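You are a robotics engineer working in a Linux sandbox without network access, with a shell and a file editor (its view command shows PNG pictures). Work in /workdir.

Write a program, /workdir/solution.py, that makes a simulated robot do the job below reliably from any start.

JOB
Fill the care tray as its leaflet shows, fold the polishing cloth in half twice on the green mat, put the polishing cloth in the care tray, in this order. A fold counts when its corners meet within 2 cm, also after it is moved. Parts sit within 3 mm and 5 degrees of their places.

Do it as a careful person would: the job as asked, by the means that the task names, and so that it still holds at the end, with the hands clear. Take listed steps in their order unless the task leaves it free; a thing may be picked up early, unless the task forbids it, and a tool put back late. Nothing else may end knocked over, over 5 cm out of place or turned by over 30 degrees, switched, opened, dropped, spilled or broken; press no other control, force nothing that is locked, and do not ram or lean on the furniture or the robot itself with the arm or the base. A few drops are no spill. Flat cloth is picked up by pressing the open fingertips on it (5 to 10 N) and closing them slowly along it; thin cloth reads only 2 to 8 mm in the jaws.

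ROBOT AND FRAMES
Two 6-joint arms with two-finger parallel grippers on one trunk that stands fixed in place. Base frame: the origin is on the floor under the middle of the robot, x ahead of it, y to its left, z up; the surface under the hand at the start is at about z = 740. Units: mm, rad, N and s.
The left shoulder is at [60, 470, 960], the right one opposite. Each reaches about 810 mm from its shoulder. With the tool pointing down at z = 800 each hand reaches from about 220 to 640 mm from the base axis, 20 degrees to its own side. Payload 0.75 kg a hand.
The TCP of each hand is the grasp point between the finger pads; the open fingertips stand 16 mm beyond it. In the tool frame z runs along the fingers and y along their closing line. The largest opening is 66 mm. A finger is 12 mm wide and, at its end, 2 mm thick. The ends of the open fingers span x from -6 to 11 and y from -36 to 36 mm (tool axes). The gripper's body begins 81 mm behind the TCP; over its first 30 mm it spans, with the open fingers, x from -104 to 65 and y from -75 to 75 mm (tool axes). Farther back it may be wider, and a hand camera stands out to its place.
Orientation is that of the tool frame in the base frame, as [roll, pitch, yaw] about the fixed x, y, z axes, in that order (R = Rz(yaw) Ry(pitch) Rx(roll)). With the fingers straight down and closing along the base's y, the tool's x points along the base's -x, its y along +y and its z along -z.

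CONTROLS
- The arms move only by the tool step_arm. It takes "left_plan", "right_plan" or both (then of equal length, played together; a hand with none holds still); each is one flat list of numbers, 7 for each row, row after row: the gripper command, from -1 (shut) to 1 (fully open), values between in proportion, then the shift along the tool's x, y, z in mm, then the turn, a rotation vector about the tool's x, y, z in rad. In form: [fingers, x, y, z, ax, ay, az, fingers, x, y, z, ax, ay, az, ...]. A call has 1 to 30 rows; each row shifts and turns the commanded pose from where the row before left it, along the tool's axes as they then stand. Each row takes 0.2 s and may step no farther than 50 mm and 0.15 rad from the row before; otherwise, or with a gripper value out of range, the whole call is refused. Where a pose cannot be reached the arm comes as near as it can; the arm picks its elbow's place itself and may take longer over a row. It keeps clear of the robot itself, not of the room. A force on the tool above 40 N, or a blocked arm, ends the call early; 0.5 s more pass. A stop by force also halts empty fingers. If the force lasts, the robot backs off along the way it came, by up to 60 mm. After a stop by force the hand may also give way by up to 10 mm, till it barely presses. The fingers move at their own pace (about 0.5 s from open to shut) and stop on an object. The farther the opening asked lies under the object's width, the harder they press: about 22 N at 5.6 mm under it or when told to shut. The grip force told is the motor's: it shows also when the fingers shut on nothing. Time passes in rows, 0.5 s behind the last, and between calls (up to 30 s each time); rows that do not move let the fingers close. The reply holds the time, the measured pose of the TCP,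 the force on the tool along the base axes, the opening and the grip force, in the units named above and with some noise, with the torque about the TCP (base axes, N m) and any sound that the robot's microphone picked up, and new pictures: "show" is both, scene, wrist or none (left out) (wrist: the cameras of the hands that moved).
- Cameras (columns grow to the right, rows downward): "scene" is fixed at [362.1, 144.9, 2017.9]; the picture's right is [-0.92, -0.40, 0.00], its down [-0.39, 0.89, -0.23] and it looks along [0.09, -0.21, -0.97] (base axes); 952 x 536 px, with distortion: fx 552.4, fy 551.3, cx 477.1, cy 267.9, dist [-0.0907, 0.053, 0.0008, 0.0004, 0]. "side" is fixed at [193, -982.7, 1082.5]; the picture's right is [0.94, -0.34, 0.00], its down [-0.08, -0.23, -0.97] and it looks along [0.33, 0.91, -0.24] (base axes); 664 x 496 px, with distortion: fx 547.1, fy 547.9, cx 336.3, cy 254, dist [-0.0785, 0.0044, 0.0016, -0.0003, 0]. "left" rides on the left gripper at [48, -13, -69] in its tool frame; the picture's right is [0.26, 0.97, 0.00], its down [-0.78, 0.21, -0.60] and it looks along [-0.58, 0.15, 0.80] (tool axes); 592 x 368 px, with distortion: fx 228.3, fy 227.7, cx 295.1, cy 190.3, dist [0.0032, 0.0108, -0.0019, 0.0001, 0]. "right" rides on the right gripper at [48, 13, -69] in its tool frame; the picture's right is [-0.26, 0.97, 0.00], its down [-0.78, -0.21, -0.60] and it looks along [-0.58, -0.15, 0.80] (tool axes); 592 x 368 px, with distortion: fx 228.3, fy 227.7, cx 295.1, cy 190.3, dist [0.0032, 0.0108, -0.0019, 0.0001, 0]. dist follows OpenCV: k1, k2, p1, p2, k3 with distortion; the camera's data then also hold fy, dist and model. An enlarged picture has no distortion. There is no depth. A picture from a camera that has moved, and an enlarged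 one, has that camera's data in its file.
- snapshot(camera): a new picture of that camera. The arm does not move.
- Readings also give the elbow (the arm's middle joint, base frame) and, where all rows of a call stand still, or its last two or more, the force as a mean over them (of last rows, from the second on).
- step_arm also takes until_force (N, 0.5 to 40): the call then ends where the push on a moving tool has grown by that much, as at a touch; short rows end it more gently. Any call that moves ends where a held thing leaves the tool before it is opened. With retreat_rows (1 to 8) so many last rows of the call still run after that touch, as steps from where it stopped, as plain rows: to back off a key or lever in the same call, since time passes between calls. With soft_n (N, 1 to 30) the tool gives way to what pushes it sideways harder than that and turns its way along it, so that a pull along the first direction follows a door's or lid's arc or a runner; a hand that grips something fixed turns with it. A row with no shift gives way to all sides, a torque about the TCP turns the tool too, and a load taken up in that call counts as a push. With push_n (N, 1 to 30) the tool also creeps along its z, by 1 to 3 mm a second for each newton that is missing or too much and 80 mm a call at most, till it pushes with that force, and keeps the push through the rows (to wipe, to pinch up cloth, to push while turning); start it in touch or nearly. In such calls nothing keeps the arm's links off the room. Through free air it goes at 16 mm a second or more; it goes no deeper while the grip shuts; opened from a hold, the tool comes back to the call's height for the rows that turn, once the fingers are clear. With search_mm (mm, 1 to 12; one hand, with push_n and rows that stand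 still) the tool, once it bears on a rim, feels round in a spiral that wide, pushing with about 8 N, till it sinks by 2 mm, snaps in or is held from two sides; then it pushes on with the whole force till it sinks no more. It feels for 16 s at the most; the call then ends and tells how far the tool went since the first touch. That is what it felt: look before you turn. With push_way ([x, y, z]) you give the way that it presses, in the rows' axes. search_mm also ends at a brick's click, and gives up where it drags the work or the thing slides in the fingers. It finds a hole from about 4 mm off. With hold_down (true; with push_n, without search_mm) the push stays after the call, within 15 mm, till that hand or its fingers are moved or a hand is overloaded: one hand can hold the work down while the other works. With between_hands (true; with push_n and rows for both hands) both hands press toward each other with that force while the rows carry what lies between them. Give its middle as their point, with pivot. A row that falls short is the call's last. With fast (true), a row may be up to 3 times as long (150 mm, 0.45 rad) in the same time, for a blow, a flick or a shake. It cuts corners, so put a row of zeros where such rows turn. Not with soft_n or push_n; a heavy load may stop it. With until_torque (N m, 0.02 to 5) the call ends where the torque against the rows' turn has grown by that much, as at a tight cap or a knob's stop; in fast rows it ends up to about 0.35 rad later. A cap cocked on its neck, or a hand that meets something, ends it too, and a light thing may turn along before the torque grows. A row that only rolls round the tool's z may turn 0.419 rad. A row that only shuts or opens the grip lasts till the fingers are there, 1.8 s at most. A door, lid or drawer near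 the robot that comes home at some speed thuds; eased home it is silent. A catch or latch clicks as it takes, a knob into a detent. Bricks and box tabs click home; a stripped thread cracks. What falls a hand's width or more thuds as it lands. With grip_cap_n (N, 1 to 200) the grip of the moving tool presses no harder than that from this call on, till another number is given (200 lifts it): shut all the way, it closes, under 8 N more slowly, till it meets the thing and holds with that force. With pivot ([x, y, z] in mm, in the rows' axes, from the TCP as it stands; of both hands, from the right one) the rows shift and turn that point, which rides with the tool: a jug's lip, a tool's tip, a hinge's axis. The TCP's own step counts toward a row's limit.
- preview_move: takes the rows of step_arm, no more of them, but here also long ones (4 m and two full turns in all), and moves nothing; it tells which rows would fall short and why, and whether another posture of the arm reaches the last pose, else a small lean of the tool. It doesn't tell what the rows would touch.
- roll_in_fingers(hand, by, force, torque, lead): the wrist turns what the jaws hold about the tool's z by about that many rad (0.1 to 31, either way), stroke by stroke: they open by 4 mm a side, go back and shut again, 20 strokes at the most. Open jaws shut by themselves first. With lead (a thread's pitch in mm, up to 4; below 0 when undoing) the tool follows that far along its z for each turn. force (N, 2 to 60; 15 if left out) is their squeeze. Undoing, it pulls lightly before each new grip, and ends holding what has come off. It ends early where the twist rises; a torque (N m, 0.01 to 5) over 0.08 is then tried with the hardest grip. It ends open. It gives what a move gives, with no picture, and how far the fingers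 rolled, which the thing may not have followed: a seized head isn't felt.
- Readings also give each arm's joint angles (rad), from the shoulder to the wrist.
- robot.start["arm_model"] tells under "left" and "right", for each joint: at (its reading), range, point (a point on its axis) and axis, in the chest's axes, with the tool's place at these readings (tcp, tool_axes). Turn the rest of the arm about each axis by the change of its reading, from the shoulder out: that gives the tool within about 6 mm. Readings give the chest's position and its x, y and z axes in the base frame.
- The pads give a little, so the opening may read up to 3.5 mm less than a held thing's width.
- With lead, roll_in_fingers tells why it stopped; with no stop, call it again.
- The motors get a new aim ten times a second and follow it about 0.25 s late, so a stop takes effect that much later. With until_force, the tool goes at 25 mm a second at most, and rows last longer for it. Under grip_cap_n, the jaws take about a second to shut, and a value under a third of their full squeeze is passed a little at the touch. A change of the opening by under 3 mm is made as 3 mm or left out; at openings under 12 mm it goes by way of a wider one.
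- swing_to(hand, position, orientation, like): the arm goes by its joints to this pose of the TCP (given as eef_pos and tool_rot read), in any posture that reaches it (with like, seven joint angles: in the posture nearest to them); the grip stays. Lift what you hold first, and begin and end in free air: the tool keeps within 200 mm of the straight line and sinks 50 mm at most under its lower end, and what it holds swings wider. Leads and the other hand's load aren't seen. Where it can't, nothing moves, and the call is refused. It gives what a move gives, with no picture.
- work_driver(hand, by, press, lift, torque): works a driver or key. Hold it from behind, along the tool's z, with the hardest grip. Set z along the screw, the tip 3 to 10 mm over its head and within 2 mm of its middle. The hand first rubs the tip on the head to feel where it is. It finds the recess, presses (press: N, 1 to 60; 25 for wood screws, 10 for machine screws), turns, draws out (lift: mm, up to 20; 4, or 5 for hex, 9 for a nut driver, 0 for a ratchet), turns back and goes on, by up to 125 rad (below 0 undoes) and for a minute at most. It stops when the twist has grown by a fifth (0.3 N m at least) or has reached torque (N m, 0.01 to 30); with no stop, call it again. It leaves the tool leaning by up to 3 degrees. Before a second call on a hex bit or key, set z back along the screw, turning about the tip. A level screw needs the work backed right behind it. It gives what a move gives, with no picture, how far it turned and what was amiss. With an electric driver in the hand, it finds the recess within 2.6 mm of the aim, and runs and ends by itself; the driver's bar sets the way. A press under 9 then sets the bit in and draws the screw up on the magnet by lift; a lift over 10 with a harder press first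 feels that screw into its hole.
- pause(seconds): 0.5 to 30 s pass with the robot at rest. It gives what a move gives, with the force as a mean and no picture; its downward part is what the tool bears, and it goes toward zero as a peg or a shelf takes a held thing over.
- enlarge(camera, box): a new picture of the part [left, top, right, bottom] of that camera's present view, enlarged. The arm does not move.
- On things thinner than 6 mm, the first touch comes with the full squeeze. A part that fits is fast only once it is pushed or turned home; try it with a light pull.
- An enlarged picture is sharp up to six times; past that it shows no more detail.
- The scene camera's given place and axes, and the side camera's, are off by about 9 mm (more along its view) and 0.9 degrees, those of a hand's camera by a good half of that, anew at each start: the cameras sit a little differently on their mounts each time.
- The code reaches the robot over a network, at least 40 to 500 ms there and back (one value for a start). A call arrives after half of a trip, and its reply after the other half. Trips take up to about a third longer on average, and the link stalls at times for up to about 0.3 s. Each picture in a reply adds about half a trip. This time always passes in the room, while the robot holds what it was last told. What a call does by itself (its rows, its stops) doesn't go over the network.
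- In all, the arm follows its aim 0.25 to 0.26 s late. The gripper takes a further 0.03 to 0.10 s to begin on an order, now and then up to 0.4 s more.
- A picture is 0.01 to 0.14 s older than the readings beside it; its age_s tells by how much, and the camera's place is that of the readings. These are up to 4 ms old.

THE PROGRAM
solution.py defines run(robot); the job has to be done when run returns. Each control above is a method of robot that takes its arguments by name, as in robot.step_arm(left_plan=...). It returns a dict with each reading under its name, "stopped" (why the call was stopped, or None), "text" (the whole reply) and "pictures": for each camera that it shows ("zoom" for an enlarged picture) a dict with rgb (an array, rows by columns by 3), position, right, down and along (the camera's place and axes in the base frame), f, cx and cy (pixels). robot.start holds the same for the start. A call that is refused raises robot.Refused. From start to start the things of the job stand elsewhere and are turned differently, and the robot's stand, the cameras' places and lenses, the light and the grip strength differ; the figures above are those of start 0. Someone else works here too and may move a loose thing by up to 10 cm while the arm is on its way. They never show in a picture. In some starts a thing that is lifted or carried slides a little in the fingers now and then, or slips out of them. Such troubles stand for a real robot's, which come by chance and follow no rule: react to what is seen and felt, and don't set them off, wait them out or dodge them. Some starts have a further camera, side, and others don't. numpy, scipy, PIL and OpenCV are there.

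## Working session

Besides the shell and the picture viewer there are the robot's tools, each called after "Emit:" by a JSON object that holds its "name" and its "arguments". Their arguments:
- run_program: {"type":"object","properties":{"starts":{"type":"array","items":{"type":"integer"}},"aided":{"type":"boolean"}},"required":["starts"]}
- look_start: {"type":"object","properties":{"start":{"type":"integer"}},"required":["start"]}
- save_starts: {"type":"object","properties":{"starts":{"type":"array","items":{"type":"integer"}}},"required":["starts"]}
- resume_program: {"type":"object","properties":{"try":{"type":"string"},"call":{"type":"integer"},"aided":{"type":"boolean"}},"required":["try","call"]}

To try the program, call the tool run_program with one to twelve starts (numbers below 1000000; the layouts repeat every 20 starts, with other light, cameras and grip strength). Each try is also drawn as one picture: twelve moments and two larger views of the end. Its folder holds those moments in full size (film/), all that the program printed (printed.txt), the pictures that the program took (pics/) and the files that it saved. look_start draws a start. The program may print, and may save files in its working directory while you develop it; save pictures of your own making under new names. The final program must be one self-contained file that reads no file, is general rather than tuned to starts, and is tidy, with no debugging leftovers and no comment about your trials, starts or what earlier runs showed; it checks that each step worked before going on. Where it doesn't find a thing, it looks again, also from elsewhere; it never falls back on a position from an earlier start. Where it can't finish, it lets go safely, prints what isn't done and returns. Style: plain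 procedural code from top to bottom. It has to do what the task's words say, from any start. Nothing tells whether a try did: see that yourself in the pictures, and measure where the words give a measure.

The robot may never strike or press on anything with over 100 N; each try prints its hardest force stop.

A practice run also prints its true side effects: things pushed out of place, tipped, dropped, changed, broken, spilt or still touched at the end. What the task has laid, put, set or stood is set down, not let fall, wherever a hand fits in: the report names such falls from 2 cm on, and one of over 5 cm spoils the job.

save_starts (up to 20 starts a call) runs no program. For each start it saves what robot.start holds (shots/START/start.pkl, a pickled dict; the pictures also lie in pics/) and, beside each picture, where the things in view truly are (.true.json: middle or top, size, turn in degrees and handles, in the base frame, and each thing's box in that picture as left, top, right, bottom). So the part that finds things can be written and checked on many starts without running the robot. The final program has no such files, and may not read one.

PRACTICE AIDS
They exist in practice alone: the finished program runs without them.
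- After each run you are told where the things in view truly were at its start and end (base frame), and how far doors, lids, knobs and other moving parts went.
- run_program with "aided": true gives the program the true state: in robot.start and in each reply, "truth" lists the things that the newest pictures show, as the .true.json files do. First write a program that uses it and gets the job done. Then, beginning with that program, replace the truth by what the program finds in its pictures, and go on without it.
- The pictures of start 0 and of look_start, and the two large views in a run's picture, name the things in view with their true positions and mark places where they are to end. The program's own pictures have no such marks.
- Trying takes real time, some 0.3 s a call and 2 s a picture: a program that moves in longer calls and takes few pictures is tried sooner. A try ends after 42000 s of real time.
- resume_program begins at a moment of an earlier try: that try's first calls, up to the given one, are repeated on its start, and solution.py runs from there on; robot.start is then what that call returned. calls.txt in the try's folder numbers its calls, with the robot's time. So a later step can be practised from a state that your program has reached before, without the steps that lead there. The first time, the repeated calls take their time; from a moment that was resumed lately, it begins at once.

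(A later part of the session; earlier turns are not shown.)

```bash
cd /workdir && wc -l s*.py && cat s5_parts.py
```

```text
   159 s0_head.py
   221 s1_arm.py
   293 s2_eye.py
   165 s3_survey.py
   272 s4_parts_eye.py
   515 s5_parts.py
   539 s6_cloth.py
    45 s7_run.py
  2375 solution.py
  4584 total
# ---------------------------------------------------------------- keeping clear

def solid(corners, step):
    """Points that fill a block whose 8 corners are ordered as a 2 x 2 x 2 array."""
    corners = np.reshape(corners, (2, 2, 2, 3)).astype(float)
    lengths = [np.linalg.norm(np.diff(corners, axis=k), axis=-1).max() for k in range(3)]
    blends = [np.linspace((1, 0), (0, 1), 2 + int(length / step)) for length in lengths]
    return np.einsum("ia,jb,kc,abcd->ijkd", *blends, corners, optimize=True).reshape(-1, 3)


def hand_points(gap):
    body = [[(x, y, z) for x in xs for y in ys for z in zs] for xs, ys, zs in HAND_BODY]
    return np.vstack([solid(block, 7) for block in finger_blocks(gap)] + [solid(block, 12) for block in body])


def moving_points(w, hand):
    """Points of the hand and of the part that it holds, in the tip frame."""
    arm, points = w.arms[hand], hand_points(max(w.arms[hand].gap, w.reading[hand + "_finger_gap"]))
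    return np.vstack([points, corners_of(arm.holds, arm.held)]) if arm.holds else points


def room_around(w, points, apart_from=None):
    """How near these points come to the bench, the tray or a known thing. Room below counts fourfold."""
    local = carry(np.linalg.inv(tray_pose(w)), points)
    beyond, height = (np.abs(local[:, :2]) - TRAY_HALF).max(1), local[:, 2]
    rim = np.maximum(np.abs(beyond + TRAY_WALL / 2) - TRAY_WALL / 2, height - TRAY_TOP)
    insert = np.maximum(np.maximum(beyond, local[:, 0] - INSERT_END), 4 * (height - INSERT_TOP))
    return min([rim.min(), insert.min(), 4 * height.min()] +
               [distance_to(name, pose, points).min() for name, pose in w.parts.items() if name != apart_from])


def roll_of(w, hand, pose):
    """How far the wrist is turned away from straight ahead."""
    return wrap(bearing(pose[:3, 1]) - np.pi / 2 - bearing(pose[:3, 3] - w.arms[hand].shoulder))


def way_between(w, hand, start, end):
    """Poses from start to end, with the wrist turning the way that its range allows."""
    yaws = [bearing(pose[:3, 3] - w.arms[hand].shoulder) + roll_of(w, hand, pose) for pose in (start, end)]
    first, last = (turn(-UP * yaw) @ pose[:3, :3] for yaw, pose in zip(yaws, (start, end)))
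    return [frame(start[:3, 3] + share * (end[:3, 3] - start[:3, 3]),
                  turn(UP * np.interp(share, (0, 1), yaws)) @ turn(share * turn_of(last @ first.T)) @ first)
            for share in np.linspace(0, 1, 25)]


def travel(w, hand, goal, stride=30.0):
    """Come down on a pose, by a way just high enough that the hand and its load pass over everything."""
    points, way = moving_points(w, hand), way_between(w, hand, true_pose(w, hand), shifted(goal, UP * 20))
    lows = [carry(pose, points)[:, 2].min() - bench_z(w) for pose in way]
    for level in range(22, 220, 10):
        lifted = [shifted(pose, UP * max(0, level - low)) for pose, low in zip(way, lows)]
        if all(room_around(w, carry(pose, points)) > 16 for pose in lifted):
            break
    glide(w, {hand: lifted + [goal]}, stride)


def park(w, hand):
    if np.linalg.norm(difference(park_pose(w, hand), true_pose(w, hand))[:3]) > 60:
        travel(w, hand, park_pose(w, hand), 45)


def rise(w, hand, height):
    """Go straight up till the tip is that far above the bench."""
    pose = true_pose(w, hand)
    if pose[2, 3] < bench_z(w) + height - 5:
        glide(w, {hand: [shifted(pose, UP * (bench_z(w) + height - pose[2, 3]))]}, 18)


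# ---------------------------------------------------------------- choosing how to hold a part
# A hold is the part's pose in the tip frame.

def like_places(name, pose, price=0.0):
    """This pose with the part turned about its height in every way that leaves it as it was."""
    return [(price, pose @ frame(0, turn(UP * angle))) for angle in ANY_TURN[::12 if "box" in PARTS[name] else 1]]


def standing_places(name, spot):
    """Ways to stand a part on this spot. A stick is best turned so that it faces both arms."""
    weight = 8 if "box" in PARTS[name] else 0
    return [(weight * abs(wrap(yaw - np.pi / 4, np.pi / 2)), frame(spot, turn(UP * yaw))) for yaw in ANY_TURN]


def lying_places(w, hand, name, spot):
    """Ways to lay a part on this spot, best with its top toward that arm, which can then stand it up."""
    toward_arm = bearing(w.arms[hand].shoulder - spot)
    angles = [(abs(wrap(bearing(pose[:3, 2]) - toward_arm)), pose) for pose in lying(name, spot)]
    return [(4 * angle + 40 * (angle > 0.7), pose @ frame(0, turn(UP * roll)))
            for angle, pose in angles for roll in (0, np.pi)]


def width_in(name, held):
    shape = PARTS[name]
    if "box" in shape:
        return 2 * np.abs(held[1, :2]) @ shape["box"]
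    return shape["width"]


def gripped(name, held):
    """The hold once the jaws have centred the part and set it square between them."""
    angle = bearing(held[1, :2])
    angle -= wrap(angle, np.pi / 2) if "box" in PARTS[name] else 0
    pivot = carry(held, UP * -(held[:3, 3] @ held[:3, 2]))
    squaring = turn(np.cross(held[:3, :3] @ heading(angle), [0, 1, 0]))
    return frame(pivot * [1, 0, 1], squaring) @ frame(-pivot) @ held


def ways_to_hold(name, upright):
    """Holds with their prices. A lying part is held aslant, so that the hand can stand it up."""
    sides, heights, leans = [(0, 0)], PARTS[name]["grips"], (12, 0, 20, 28, 36, 44, -12, -24)
    if "box" in PARTS[name]:
        sides = [(side + off, 25 * abs(off)) for side in (0, np.pi / 2) for off in (0, -0.3, 0.3)]
    if not upright:
        heights, leans = (*heights, 19), (56, 48, 64, 76, 90, 104, 120, 132, -48, -56, -70, -90, -110, -130)
    for side, price in sides:
        for rank, height in enumerate(heights):
            for lean in leans:
                axes = hand_axes(side, np.radians(lean))
                grip = frame(UP * height + (6 if upright else 2.5) * axes[:, 2], axes)
                yield price + 2 * rank + abs(abs(lean) - leans[0]) / 8 + 2 * (lean < 0), np.linalg.inv(grip)


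def best_place(w, hand, name, held, places, opening):
    """Of these priced poses of a held part, the one that suits the hand best, and its whole price."""
    options, best, points = [], (np.inf, None), hand_points(min(OPEN, width_in(name, held) + opening))
    for price, place in places:
        pose = place @ np.linalg.inv(held)
        if abs(pose[2, 1]) < 0.15 and pose[2, 2] < -0.2:
            passed = pose, shifted(pose, UP * 90), outlook_for(name, place, pose)
            spare = min(reach_to_spare(w, hand, near) for near in passed)
            if spare > 8:
                options.append((price + roll_of(w, hand, pose) ** 2 + max(0, 45 - spare) ** 2 / 200, place, pose))
    for price, place, pose in sorted(options, key=lambda option: option[0]):
        room = room_around(w, carry(pose, points), name) if price < best[0] else 0
        if room > 1.5:
            best = min(best, (price + max(0, 10 - room) ** 2 / 4, place), key=lambda pair: pair[0])
    return best


def choose_hold(w, hand, name, goals):
    """The price of bringing a part to one of these poses, the best hold, and the part's pose as turned for it."""
    best = (np.inf, None, None)
    for price, held in sorted(ways_to_hold(name, w.parts[name][2, 2] > 0.9), key=lambda way: way[0]):
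        if price < best[0]:
            taking, place = best_place(w, hand, name, held, like_places(name, w.parts[name]), 16)
            if price + taking < best[0]:
                putting = best_place(w, hand, name, gripped(name, held), goals, 9)[0]
                best = min(best, (price + taking + putting, held, place), key=lambda plan: plan[0])
    return best


# ---------------------------------------------------------------- finding the parts

def spots_around(w, middle, half, step):
    return [ground_under(w, point) for point in ground_grid(middle, half, step, 0).reshape(-1, 3)]


def look_at_spots(w, camera, spots, margin):
    around = [(x, y, z) for x in (-margin, margin) for y in (-margin, margin) for z in (0, 90)]
    return look(w, camera, np.vstack([np.add(spots, shift) for shift in around]))


def guesses_at(w, name, spots, stances):
    in_hole = [hole_pose(w, name)] if name in PARTS and name in w.parts else []
    return in_hole + [pose for spot in spots for stance in stances for pose in stance(name, spot)]


def hunt(w, name):
    """Look for a thing all over the bench, standing or fallen: from above, then through the hands' cameras."""
    stances, best = (standing,) if name == "stand" else (standing, lying), (0.0, None)
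    last = w.parts[name][:3, 3] if name in w.parts else carry(mat_pose(w), (0, 300, 0))
    areas = [last] + sorted((carry(mat_pose(w), (x, y, 0)) for x in (-90, 190) for y in (-420, -140, 140, 420)),
                            key=lambda area: np.linalg.norm(area - last))
    for area in areas:
        spots = spots_around(w, area, (100, 100), 100)
        view = look_at_spots(w, "scene", spots, 70)
        if name in w.parts:
            favour_changes(w, view)
        found = search(w, view, name, guesses_at(w, name, spots, stances), 60)
        best = max(best, found, key=lambda found: found[0])
        note('   hunt', name, area, round(found[0], 2), None if found[1] is None else found[1][:3, 2:].T.ravel())
        if best[0] > 0.62:
            return best[1]
    for area in areas[:5] if best[1] is None else [best[1][:3, 3]] + areas[:4]:
        hand = "left" if area[1] > 0 else "right"
        way = (area - w.arms[hand].shoulder) * [1, 1, 0]
        outlook = w.arms[hand].shoulder + unit(way) * np.clip(np.linalg.norm(way) - 90, 260, 530)
        travel(w, hand, frame([*outlook[:2], bench_z(w) + 190], hand_axes(bearing(way))), 45)
        view = look(w, hand)
        score, pose = search(w, view, name, guesses_at(w, name, spots_around(w, area, (120, 120), 60), stances), 35)
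        note('   hunt', hand, name, area, round(score, 2), None if pose is None else pose[:3, 2:].T.ravel())
        park(w, hand)
        if score > 0.62:
            return pose
    if best[0] < 0.3:
        raise Stuck(f"the {name} was not found")
    return best[1]


def find_parts(w):
    """Make sure of every part that is not in the tray or in a hand, where it was or else anew."""
    zone = spots_around(w, carry(mat_pose(w), (40, 330, 0)), (220, 165), 110)
    names = [name for name in reversed(PARTS) if name not in w.seated + [arm.holds for arm in w.arms.values()]]
    if "stand" not in w.parts:
        view, names = look_at_spots(w, "scene", zone, 50), ["stand"] + names
    elif names:
        view = look_at_spots(w, "scene", [w.parts[name][:3, 3] for name in names], 60)
    lost = []
    for name in names:
        if name in w.parts:
            score, pose = search(w, view, name, [w.parts[name]], 5)
        else:
            score, pose = search(w, view, name, guesses_at(w, name, [] if "pen" in name else zone, (standing,)), 70)
        note('   seen', name, round(score, 2), '' if name not in w.parts or pose is None else (pose - w.parts[name])[:3, 3])
        if score > (0.36 if name in w.parts or "pen" in name else 0.5):
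            w.parts[name] = pose
        else:
            lost.append(name)
    for name in lost:
        w.parts[name] = hunt(w, name)


def relay_spot(w, name):
    """A free, even place that both hands reach well. A pen may topple on the cloth, so it needs the bare mat."""
    grid, radius = carry(mat_pose(w), ground_grid((0, 0), MAT_HALF, 2, MAT_TOP)), PARTS[name]["width"] / 2
    cloth = is_cloth(w, look(w, "scene", grid[::20, ::20].reshape(-1, 3)), grid)
    cloth = ndimage.binary_fill_holes(ndimage.binary_opening(cloth, iterations=2))
    bare, covered = (2 * ndimage.distance_transform_edt(np.pad(mask, 1))[1:-1, 1:-1] for mask in (~cloth, cloth))
    prices = np.max([np.linalg.norm(grid - arm.shoulder, axis=2) for arm in w.arms.values()], axis=0)
    prices += np.abs(grid[..., 1]) / 4 + 1.2 * np.maximum(0, w.state[0] - MAT_HALF[0] + 70 - grid[..., 0])
    prices += np.where(cloth, 250 * ("pen" in name) + 8 * np.maximum(0, radius + 18 - covered),
                       12 * np.maximum(0, radius + 12 - bare))
    best = (np.inf, None)
    for index in np.argsort(prices, axis=None):
        index = np.unravel_index(index, prices.shape)
        if prices[index] > best[0]:
            break
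        price = prices[index] + 3 * max(0, 70 - room_around(w, grid[index][None] + UP * 30, name))
        best = min(best, (price, grid[index] + UP * (CLOTH_TOP - MAT_TOP) * cloth[index]), key=lambda pair: pair[0])
    return best[1]


def see_tray(w):
    """See where the tray is now, with both hands out of the way."""
    for hand in HANDS:
        park(w, hand)
    before = tray_pose(w)  # DEV
    if not track_tray(w) and not track_tray(w):
        raise Stuck("the care tray was not found")
    note('   tray', difference(tray_pose(w), before)[[0, 1, 5]] * [1, 1, 57])


# ---------------------------------------------------------------- taking and setting down

def look_at_part(w, hand, name, pose, margin=14.0):
    return look(w, hand, np.vstack([corners_of(name, pose) + margin * heading(k * np.pi / 2) for k in range(4)]))


def best_fit(w, view, name, guesses, spread, reach, trust=0.0):
    """The fit from the first guess, unless it is poor and another is better: by `trust`, more if it is far off."""
    def merit(fit):
        change = middle_of(name, fit[0]) - middle_of(name, guesses[0]), 60 * (fit[0] - guesses[0])[:3, 2]
        return fit[1] - trust * (1 + np.linalg.norm(change, axis=1).sum() / 13)

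    first = fit_part(w, view, name, guesses[0], spread, reach)
    if first[1] > 0.72:
        return first
    other = max((fit_part(w, view, name, guess, spread, reach) for guess in guesses[1:]), key=merit)
    return other if merit(other) > first[1] else first


def outlook_for(name, pose, grip):
    """The pose above a grip from which the hand's camera has the part in view."""
    return shifted(grip, (corners_of(name, pose)[:, 2].max() + 18 - grip[2, 3]) * (UP - grip[:3, 2] * [1, 1, 0]))


def take(w, hand, name, held):
    """Look at a part from close by, come down on it and grip it."""
    arm, pose = w.arms[hand], w.parts[name]
    grip = pose @ np.linalg.inv(held)
    arm.gap = min(OPEN, width_in(name, held) + 16)
    outlook = outlook_for(name, pose, grip)
    while room_around(w, carry(outlook, moving_points(w, hand))) < 10:
        outlook = shifted(outlook, UP * 10)
    travel(w, hand, outlook, 40)
    view = look_at_part(w, hand, name, pose)
    guesses = [pose] + [shifted(pose, 7 * heading(angle)) for angle in ANY_TURN[::4]]
    pose, edges = best_fit(w, view, name, guesses, np.diag([4, 4, 1.2, 0.02, 0.02, 0.3]), 6)
    if edges < 0.55:
        guesses.insert(0, shifted(guesses[0], UP * 3))
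        pose, edges = best_fit(w, view, name, guesses, np.diag([4, 4, 2.2, 0.04, 0.04, 0.3]), 6)
    note(name, hand, 'moved', difference(pose, w.parts[name])[:3], round(edges, 2), 'lean', np.degrees(np.arccos(-grip[2, 2])).round(), 'yaw', np.degrees(bearing(grip[:3, 1]) - np.pi / 2).round(), 'spare', round(reach_to_spare(w, hand, grip)), 'room', round(room_around(w, carry(grip, moving_points(w, hand)), name), 1))
    if edges < (0.35 if times_missed(w, name, w.parts[name]) else 0.5):
        w.misses.append((name, middle_of(name, w.parts[name])))
        raise Setback(f"the {name} is not where it was")
    w.parts[name], grip = pose, pose @ np.linalg.inv(held)
    travel(w, hand, shifted(grip, UP * 14), 20)
    for attempt in range(3):
        glide(w, {hand: [grip]}, 6)
        miss = carry(np.linalg.inv(grip), true_pose(w, hand)[:3, 3])
        note('   miss', miss)
        if np.abs(miss).max() < 3.5 or attempt == 2:
            break
        glide(w, {hand: [shifted(grip, UP * 30), shifted(grip, UP * 14)]}, 8)
    opening, width = arm.gap, width_in(name, gripped(name, held))
    set_gap(w, {hand: np.r_[np.linspace(opening, width - 2, 5), 0, 0]})
    gap = w.reading[hand + "_finger_gap"]
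    note('   shut', _state(w, [hand]))
    if not width - 5 < gap < width + 3:
        set_gap(w, {hand: [opening] * 2})
        w.misses.append((name, middle_of(name, pose)))
        raise Setback(f"the {hand} hand did not get the {name}")
    arm.holds, arm.load, arm.held = name, gap, gripped(name, np.linalg.inv(true_pose(w, hand)) @ w.parts.pop(name))


def check_hold(w, hand, view=None):
    """See how the part sits in the fingers: it may have slid, rolled or swung about the pads."""
    arm = w.arms[hand]
    view = view or look_at_part(w, hand, arm.holds, true_pose(w, hand) @ arm.held, 20)
    check_grip(w, hand)
    tip = view.pose @ np.linalg.inv(arm.lens)
    pads, guess = carry(tip, (0, 0, -8)), tip @ arm.held
    rolled = 1.5 if PARTS[arm.holds]["width"] > 30 else 0.5
    spread = np.c_[np.kron(np.eye(2), tip[:3, :3]) * [rolled, 0.5, 0.5, 0.015, 0.035, 0.02], np.r_[2 * UP, 0, 0, 0]]
    spread[:3] += np.cross(spread[3:].T, guess[:3, 3] - pads).T
    for widest, trust in ((2, 0.13), (6, 0.06)):
        guesses = [frame(pads, turn(tip[:3, 1] * 0.13 * swing)) @ frame(-pads - UP * slide) @ guess
                   for swing in sorted(range(-widest, widest + 1), key=abs) for slide in (0, 6, 12, 18, 24, -6)]
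        pose, edges = best_fit(w, view, arm.holds, guesses, spread, 2 + 2 * rolled, trust)
        note('   hold', (np.linalg.inv(tip) @ pose - arm.held)[:3, 3], 'tilt', np.degrees(np.cross(guess[:3, 2], pose[:3, 2]) @ tip[:3, :3]), round(edges, 2))
        if edges > 0.62:
            break
    if edges > 0.4:
        arm.held = np.linalg.inv(tip) @ pose


def let_go(w, hand, opening):
    arm, gap = w.arms[hand], w.reading[hand + "_finger_gap"]
    w.parts[arm.holds], arm.holds = true_pose(w, hand) @ arm.held, None
    set_gap(w, {hand: np.minimum(OPEN, gap + np.array([-3, 0, 3, opening, opening]))})


def foot_of(w, hand):
    return true_pose(w, hand) @ w.arms[hand].held


def set_down(w, hand, places):
    """Set the held part down in one of these poses, and let go only once the ground holds it up."""
    arm, name = w.arms[hand], w.arms[hand].holds
    place = best_place(w, hand, name, arm.held, places, 9)[1]
    if place is None:
        place = foot_of(w, hand)
        place = frame(places[0][1][:3, 3] + UP * (place[2, 3] - corners_of(name, place)[:, 2].min()), place[:3, :3])

    def over(height):
        return shifted(place, UP * height) @ np.linalg.inv(arm.held)

    travel(w, hand, over(18))
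    check_hold(w, hand)
    glide(w, {hand: [over(18), over(8)]}, 6)
    for depth, highest in ((2.5, 0.5), (4, 2), (6, np.inf), (11, np.inf), (18, np.inf)):
        glide(w, {hand: [over(-depth)]}, 2.5, until_force=6)
        note('   down', (foot_of(w, hand) - place)[:3, 3], np.degrees(np.cross(place[:3, 2], foot_of(w, hand)[:3, 2])), _state(w, [hand]))
        if 1 - depth < foot_of(w, hand)[2, 3] - place[2, 3] < highest:
            break
    let_go(w, hand, 9 + np.clip(room_around(w, carry(true_pose(w, hand), moving_points(w, hand))), -2, 17))
    w.parts[name] = shifted(place, (w.parts[name] - place)[:3, 3] * [1, 1, 0])
    rise(w, hand, PARTS[name]["height"] + 25)


def look_at_hole(w, name):
    """From one picture, see how the part sits in the right hand and where exactly its hole is."""
    mouth = carry(hole_pose(w, name), UP * HOLE_DEPTH)
    ends = carry(foot_of(w, "right"), UP * [[0], [PARTS[name]["height"] + 4]])
    view = look(w, "right", np.vstack([ring(mouth, 50, 8)[:, 0], ends]))
    check_hold(w, "right", view)
    for other, place in [*w.parts.items(), (name, foot_of(w, "right"))]:
        for _, corners in pieces_of(other):
            hide(view, carry(place, corners), 3)
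    w.spread[TRAY, TRAY] += np.diag([2.0, 2.0, 0.008]) ** 2
    before = hole_pose(w, name)[:3, 3] - true_pose(w, 'right')[:3, 3]  # DEV
    found = calibrate(w, view, ["holes"], 7 * pixels_per_mm(view, mouth))
    note('   holes', found, hole_pose(w, name)[:3, 3] - true_pose(w, 'right')[:3, 3] - before)
    return found


def is_seated(w, name):
    """Look whether the part under the right hand sits down in its hole, and note where it is."""
    place = hole_pose(w, name)
    guesses = [shifted(place, UP * height) for height in (0, 10, HOLE_DEPTH)]
    view = look_at_part(w, "right", name, place)
    pose, edges = best_fit(w, view, name, guesses, np.diag([0.7, 0.7, 1.0, 0.02, 0.02, 0.03]), 3, 0.08)
    note('   SEAT', name, difference(pose, place)[:3], np.degrees(np.arccos(pose[2, 2])).round(1), round(edges, 2))
    if edges < 0.42 or pose[2, 3] > place[2, 3] + 5:
        w.parts[name] = pose if edges > 0.55 else w.parts[name]
        return False
    w.seated.append(name)
    w.parts[name] = place
    return True


def find_in_hole(w, name):
    """Take the right hand over the part's hole, and look from there whether it sits in it."""
    above = carry(hole_pose(w, name), UP * (PARTS[name]["height"] + 35))
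    travel(w, "right", frame(above, hand_axes(bearing(above - w.arms["right"].shoulder), 0.2)))
    return is_seated(w, name)


def seat(w, name):
    """Put the part in the right hand into its hole. Returns whether it went in.

    The hand tilts a little on its way down, so that all joints keep running and none sticks."""
    hand, arm = "right", w.arms["right"]
    place = best_place(w, hand, name, arm.held, like_places(name, hole_pose(w, name)), 9)[1]
    if place is None:
        return False
    spin, errors, allowance = np.linalg.inv(hole_pose(w, name)) @ place, [], np.zeros(3)
    tilts = [0.003 * heading(bearing(place[:3, 3] - arm.shoulder) + angle) for angle in ANY_TURN[3::6]]

    def over(height, tilt=np.zeros(3)):
        twist = np.r_[allowance + UP * (HOLE_DEPTH + height), tilt * max(height, -5)]
        return nudged(hole_pose(w, name) @ spin, twist) @ np.linalg.inv(arm.held)

    def miss():
        return (foot_of(w, hand) - hole_pose(w, name))[:3, 3]

    for attempt in range(6):
        camera_side = over(0)[:3, 0]
        for height in (22, 45):
            travel(w, hand, shifted(over(height), -(22 + (33 + height) * camera_side[2]) * camera_side * [1, 1, 0]))
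            if look_at_hole(w, name):
                break
        else:
            raise Setback(f"the hole for the {name} is not where it was")
        joints = joints_for(w, hand, over(0), read_joints(w, hand))
        tilt = max(tilts, key=lambda tilt: np.abs(joints_for(w, hand, over(15, tilt), joints) - joints)[:5].min())
        glide(w, {hand: [over(max(30, height), tilt), over(12, tilt)]}, 8)
        glide(w, {hand: [over(level, tilt) for level in (0, -5, -HOLE_DEPTH - 4)]}, 3, until_force=3.5)
        note('   went', miss(), w.reading['right_force'])
        if min(abs(miss()[2]), abs(miss()[2] - HOLE_DEPTH)) > 3:
            glide(w, {hand: [shifted(true_pose(w, hand), -UP * max(7, miss()[2] + 4))]}, 3, until_force=5)
            note('   more', miss(), w.reading['right_force'])
        if miss()[2] < 4:
            check_hold(w, hand)
        if -8 < miss()[2] < 4:
            let_go(w, hand, 9)
            rise(w, hand, PARTS[name]["height"] + 25)
            if not is_seated(w, name) and not find_in_hole(w, name):
                raise Setback(f"the {name} does not sit in its hole")
            return True
        errors.append((miss() - allowance) * [1, 1, 0])
        allowance = 0.25 * attempt * heading(2.4 * attempt) - np.sum(errors, axis=0) / (len(errors) + 1.5)
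        glide(w, {hand: [shifted(true_pose(w, hand), UP * (HOLE_DEPTH + 22 - miss()[2]))]}, 7)
    return False


def stand_for_right(w, name, spot):
    """Stand a part on the spot. A fallen one may first have to be laid there the other way round."""
    for laying in (False, True):
        goals = {hand: lying_places(w, hand, name, spot) if laying else standing_places(name, spot) for hand in HANDS}
        plans = {hand: choose_hold(w, hand, name, goals[hand]) for hand in HANDS}
        hand = min(HANDS, key=lambda hand: plans[hand][0])
        if plans[hand][1] is not None:
            _, held, w.parts[name] = plans[hand]
            take(w, hand, name, held)
            set_down(w, hand, goals[hand])
            if laying:
                raise Setback(f"the {name} had to be turned round")
            return
    w.misses.append((name, middle_of(name, w.parts[name])))
    raise Setback(f"the {name} seems to be out of reach")


def bring_to_tray(w, name):
    """Take a part with the right hand and seat it. One out of its reach is first stood on the mat for it."""
    see_tray(w)
    find_parts(w)
    spot, goals = relay_spot(w, name), like_places(name, hole_pose(w, name))
    stands = name in w.parts and w.parts[name][2, 2] > 0.9
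    if stands and np.linalg.norm((w.parts[name] - hole_pose(w, name))[:2, 3]) < 16 and find_in_hole(w, name):
        return
    if w.arms["left"].holds:
        set_down(w, "left", standing_places(name, spot))
    elif not w.arms["right"].holds and (w.parts[name][2, 2] < 0.9 or choose_hold(w, "right", name, goals)[0] > 5):
        stand_for_right(w, name, spot)
    park(w, "left")
    if not w.arms["right"].holds:
        _, held, place = choose_hold(w, "right", name, goals)
        if held is None:
            raise Setback(f"the right hand has no hold on the {name}")
        w.parts[name] = place
        take(w, "right", name, held)
    if not seat(w, name):
        set_down(w, "right", standing_places(name, spot))
        raise Setback(f"the {name} did not go into its hole")


def check_tray(w):
    """Make sure that all parts still sit in their holes, in doubt from close by. Put in again what does not."""
    before = w.state.copy()
    see_tray(w)
    if np.linalg.norm((w.state - before)[TRAY] * [1, 1, 130]) < 5:
        w.state = before
        w.parts.update({name: hole_pose(w, name) for name in w.seated})
    view = look_at_spots(w, "scene", [hole_pose(w, name)[:3, 3] for name in PARTS], 30)
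    shown = {name: fit_part(w, view, name, hole_pose(w, name), on_the_level(1, 0.02), 2)[1] for name in w.seated}
    note('   TRAY', np.array(list(shown.values())))
    for name in PARTS:
        if shown.get(name, 1) < 0.55:
            w.seated.remove(name)
            find_in_hole(w, name)
        if name not in w.seated:
            bring_to_tray(w, name)
            raise Setback(f"the {name} had come out of its hole")
```

```bash
cd /workdir && cat s7_run.py && cat s1_arm.py
```

```text
# ---------------------------------------------------------------- the job

def persist(w, step, *arguments, tries=8):
    """Repeat a step after each setback, that often at the most."""
    for attempt in range(tries):
        try:
            for hand in HANDS if attempt else ():
                rise(w, hand, 130)
            return step(w, *arguments)
        except Setback as setback:
            print(f"Trying again: {setback}.")
            note('SETBACK', setback, len(w.robot.log))
    raise Stuck(f"a step failed {tries} times")


def clear_hands(w):
    """Set down what a hand still holds, and take both hands away."""
    for hand in HANDS:
        name = w.arms[hand].holds
        if name:
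            set_down(w, hand, standing_places(name, relay_spot(w, name)))
        park(w, hand)


def run(robot):
    w = begin(robot)
    steps = [("finding the mat and the tray", survey)]
    steps += [(f"putting the {name} in the tray", bring_to_tray, name) for name in PARTS]
    steps += [("checking the filled tray", check_tray),
              ("folding the cloth once", change_cloth, fold_first, "flat", "folded once"),
              ("evening out that fold", even_fold),
              ("folding it a second time", change_cloth, fold_second, "folded once", "folded twice"),
              ("squaring its corners", square_cloth),
              ("putting it in the tray", change_cloth, stow_cloth, "folded twice", "in the tray")]
    for index, (_, *step) in enumerate(steps):
        try:
            persist(w, *step)
        except (Stuck, robot.Refused) as trouble:
            print(f"Stopped: {trouble}. Not done: {', '.join(step[0] for step in steps[index:])}.")
            try:
                persist(w, clear_hands, tries=3)
            except (Stuck, robot.Refused) as trouble:
                print(f"The hands could not be taken away: {trouble}.")
            return
    print("The parts and the folded cloth are in the tray.")
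# ---------------------------------------------------------------- the arms

def make_arm(start, hand):
    model = start["arm_model"][hand]
    chest = frame(start["chest position"], squared_up(np.array(start["chest axes"]).T))
    tool = chest @ frame(model["tcp"], squared_up(np.array(model["tool_axes"]).T))
    points = carry(chest, model["point"])[MOVING_JOINTS]
    return SimpleNamespace(
        at=np.array(model["at"])[MOVING_JOINTS], limits=np.array(model["range"])[MOVING_JOINTS],
        points=points, axes=unit(np.array(model["axis"])[MOVING_JOINTS] @ chest[:3, :3].T),
        tip=tool @ frame(TIP), shoulder=points[1], lead=np.zeros(6), gap=OPEN, lens=None, last_look=None,
        holds=None, held=None, load=0.0, trail=[], barred=[])


def chain(arm, joints):
    """The tip's pose at these joint angles, with each joint's point and axis."""
    pose, points, axes = np.eye(4), [], []
    for point, axis, angle in zip(arm.points, arm.axes, joints - arm.at):
        points.append(carry(pose, point))
        axes.append(pose[:3, :3] @ axis)
        rotation = turn(axis * angle)
        pose = pose @ frame(point - rotation @ point, rotation)
    return pose @ arm.tip, np.array(points), np.array(axes)


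def joint_twists(pose, points, axes):
    return np.vstack([np.cross(axes, pose[:3, 3] - points).T, axes.T])


def levers(pose, points, axes):
    """The lever of the weight about each joint, in units of 300 mm."""
    weights = np.array([points[4]] * 3 + [pose[:3, 3]] * 3)
    return (np.cross(weights - points, -UP) * axes).sum(1) / 300


def solve_joints(arm, goal, joints, true_pose=None):
    scale = np.array([1, 1, 1, 200, 200, 200.0])
    for _ in range(25):
        pose, points, axes = chain(arm, joints)
        error = difference(goal, true_pose(joints) if true_pose else pose) * scale
        if np.abs(error).max() < 0.01:
            break
        twists = joint_twists(pose, points, axes) * scale[:, None]
        step = np.linalg.solve(twists.T @ twists + 25 * np.eye(6), twists.T @ error)
        joints = joints + step * min(1, 0.4 / np.abs(step).max())
    return joints


def read_pose(w, hand):
    axes = Rotation.from_euler("xyz", w.reading[hand + "_tool_rot"]).as_matrix()
    return frame(w.reading[hand + "_eef_pos"], axes) @ frame(TIP)


def read_joints(w, hand):
    return solve_joints(w.arms[hand], read_pose(w, hand), np.array(w.reading[hand + "_joint angles"])[MOVING_JOINTS])


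def true_pose(w, hand, joints=None):
    """Where the tip really is at these readings, by the errors that the pictures have shown."""
    arm, errors = w.arms[hand], w.state[ARM[hand]]
    joints = read_joints(w, hand) if joints is None else joints
    bend = np.r_[0, errors[6:8], 0, errors[8], 0] * levers(*chain(arm, joints))
    pose = shifted(chain(arm, joints + errors[:6] + bend)[0], errors[9:12])
    return nudged(pose @ nudged(np.eye(4), errors[12:18]), errors[18:24])


def error_twists(w, hand, joints):
    """How the tip's true pose changes with each of that arm's errors."""
    pose, points, axes = chain(w.arms[hand], joints)
    twists = joint_twists(pose, points, axes)
    bends = (twists * levers(pose, points, axes))[:, [1, 2, 4]]
    return np.hstack([twists, bends, np.eye(6)[:, :3], np.kron(np.eye(2), pose[:3, :3]), np.eye(6)])


def reach_to_spare(w, hand, pose, twisted=False):
    """How far the arm is from being stretched out at this pose; -1 if its wrist could not take it.

    The forearm may roll by more than a right angle only if `twisted` allows it."""
    arm = w.arms[hand]
    if any(np.linalg.norm(difference(pose, barred) * [1, 1, 0, 250, 250, 250]) < 60 for barred in arm.barred):
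        return -1
    upper, fore, tool = np.linalg.norm(np.diff(np.vstack([arm.points[[1, 2, 4]], arm.tip[:3, 3]]), axis=0), axis=1)
    to_wrist = pose[:3, 3] - tool * pose[:3, 2] - arm.shoulder
    span, out = np.linalg.norm(to_wrist), heading(bearing(to_wrist))
    if not 190 < span < upper + fore or to_wrist @ out < 150 or to_wrist[0] + arm.shoulder[0] < TRUNK_FRONT:
        return -1
    slope = np.arcsin(to_wrist[2] / span) - np.arccos((span ** 2 + fore ** 2 - upper ** 2) / (2 * span * fore))
    forearm = out * np.cos(slope) + UP * np.sin(slope)
    hinge, bend = unit(np.cross(forearm, pose[:3, 2])), np.arccos(forearm @ pose[:3, 2])
    least_bend, least_hinge = (0.2, -0.9) if twisted else (0.3, 0)
    fits = least_bend < bend < 1.9 and hinge @ np.cross(UP, out) > least_hinge and hinge @ pose[:3, 1] > -0.88
    return upper + fore - span if fits else -1


def within_reach(w, hand, pose):
    return reach_to_spare(w, hand, pose) > 12


def call(w, control, **arguments):
    reply = getattr(w.robot, control)(**arguments)
    if "left_eef_pos" in reply:
        w.reading = reply
    return reply


def aim_of(arm, joints, lead):
    """The TCP pose to ask for so that the soft joints come to rest at these angles."""
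    return chain(arm, joints + lead - DROOP * levers(*chain(arm, joints)))[0] @ frame(-TIP)


def friction(arm, joints):
    return FRICTION + LOAD_FRICTION * np.abs(levers(*chain(arm, joints)))


def joints_for(w, hand, pose, near):
    return solve_joints(w.arms[hand], pose, near, lambda angles: true_pose(w, hand, angles))


def plan_rows(w, hand, poses, gaps, presses):
    """Rows that lead the tip through these true poses; for each, the joints' aim and their run one way.

    In free air each joint is aimed ahead by its friction. A pressing hand would only skid from that."""
    arm, joints, rows, states = w.arms[hand], read_joints(w, hand), [], []
    lead, run = arm.lead, np.zeros(6)
    aim = aim_of(arm, joints, lead)
    for pose, gap in zip(poses, gaps):
        following = joints_for(w, hand, pose, joints)
        change, band = following - joints, friction(arm, following)
        lead = lead if presses else np.clip(lead + 3 * change, -band, band)
        run = np.where(run * change < 0, change, run + change)
        step = np.linalg.inv(aim) @ aim_of(arm, following, lead)
        shift, rotation = step[:3, 3], turn_of(step[:3, :3])
        share = min(1, 49 / (np.linalg.norm(shift) + 1e-9), 0.148 / (np.linalg.norm(rotation) + 1e-9))
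        rows += [float(value) for value in (2 * gap / OPEN - 1, *(shift * share), *(rotation * share))]
        aim, joints = aim @ frame(shift * share, turn(rotation * share)), following
        states.append((joints + lead, run, float(gap)))
    return rows, states


def note_lead(w, hand, aimed, run):
    """A joint that has been running trails its aim by its friction; one that stuck, by what is read."""
    joints = read_joints(w, hand)
    band = friction(w.arms[hand], joints)
    stuck = np.clip(aimed - joints, -1.5 * band, 1.5 * band)
    w.arms[hand].lead = np.where(np.abs(run) > 0.7 * band + np.radians(0.3), np.sign(run) * band, stuck)


def check_grip(w, hand):
    arm = w.arms[hand]
    if w.reading[hand + "_finger_gap"] < 0.4 * arm.load:
        name, arm.holds, arm.load = arm.holds, None, 0.0
        if name:
            w.parts[name] = frame([*(true_pose(w, hand) @ arm.held)[:2, 3], bench_z(w)])
        raise Setback(f"the {name or 'cloth'} slipped out of the {hand} hand")


def play(w, tracks, gaps=None, **options):
    """Move through the poses of each hand's track, one a row. Returns whether a touch ended the move.

    A call that presses begins with a few still rows, in which the push builds up."""
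    count, done, presses = len(next(iter(tracks.values()))), 0, "push_n" in options
    gaps = {hand: np.broadcast_to((gaps or {}).get(hand, w.arms[hand].gap), count) for hand in tracks}
    while done < count:
        size = count - done if count - done <= 30 else min(30, (count - done + 1) // 2)
        rows = ([done] * 4 * presses + list(range(done, done + size)))[:30]
        plans = {hand: plan_rows(w, hand, [track[k] for k in rows], gaps[hand][rows], presses)
                 for hand, track in tracks.items()}
        reply = call(w, "step_arm", show="none", **{hand + "_plan": plans[hand][0] for hand in plans}, **options)
        stopped, short = reply["stopped"], re.search(r"out of reach.*?row (\d+)", reply["text"])
        row = re.search(r"row (\d+)", stopped or "") or short
        if short: note('   !! short', len(w.robot.log), reply['text'][short.start():][:140])  # DEV
        last = int(np.clip(int(row[1]) if row else len(rows), 1, len(rows))) - 1
        for hand, (_, states) in plans.items():
            aimed, run, w.arms[hand].gap = states[last]
            w.arms[hand].trail += tracks[hand][done:rows[last] + 1]
            note_lead(w, hand, aimed, run)
        for hand in tracks:
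            check_grip(w, hand)
        if stopped and "left the tool" not in stopped and not presses:
            if "until_force" in options:
                return True
            raise Setback(stopped)
        done = rows[last] + 1
        for hand in tracks if short and done == count else ():
            if np.linalg.norm((true_pose(w, hand) - tracks[hand][-1])[:3, 3]) > 15:
                w.arms[hand].barred.append(tracks[hand][-1])
                raise Setback(f"a pose was out of the {hand} hand's reach")
    return False


def glide(w, paths, stride=30.0, gaps=None, **options):
    """Go along straight pieces through each hand's list of poses, easing in and out."""
    paths = {hand: [true_pose(w, hand)] + list(poses) for hand, poses in paths.items()}
    steps = {hand: [difference(b, a) for a, b in zip(poses, poses[1:])] for hand, poses in paths.items()}
    lengths = np.max([[max(np.linalg.norm(step[:3]) / stride, np.linalg.norm(step[3:]) / 0.1, 1e-6) for step in own]
                      for own in steps.values()], axis=0)
    marks = np.r_[0, np.cumsum(lengths)]
    pace = np.ones(int(np.ceil(marks[-1])) + (2 if marks[-1] > 1.5 else 0))
    pace[[0, -1]] = 0.4
    along = np.cumsum(pace) / pace.sum() * marks[-1]
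    pieces = np.clip(np.searchsorted(marks, along) - 1, 0, len(lengths) - 1)
    shares = (along - marks[pieces]) / lengths[pieces]
    tracks = {hand: [nudged(paths[hand][k], steps[hand][k] * share) for k, share in zip(pieces, shares)]
              for hand in paths}
    return play(w, tracks, gaps, **options)


def set_gap(w, gaps, **options):
    """Take each hand's fingers through its list of openings, one a row, while the arms stand still."""
    plans = {hand + "_plan": [float(value) for gap in series for value in (2 * gap / OPEN - 1, 0, 0, 0, 0, 0, 0)]
             for hand, series in gaps.items()}
    if call(w, "step_arm", show="none", **plans, **options)["stopped"]:
        call(w, "step_arm", show="none", **{name: plan[-7:] * 3 for name, plan in plans.items()})
    for hand, series in gaps.items():
        w.arms[hand].gap, w.arms[hand].load = float(series[-1]), 0.0


def park_pose(w, hand):
    return frame(w.arms[hand].shoulder + [200, 110 * SIDE[hand], 30], hand_axes(0.0))
```

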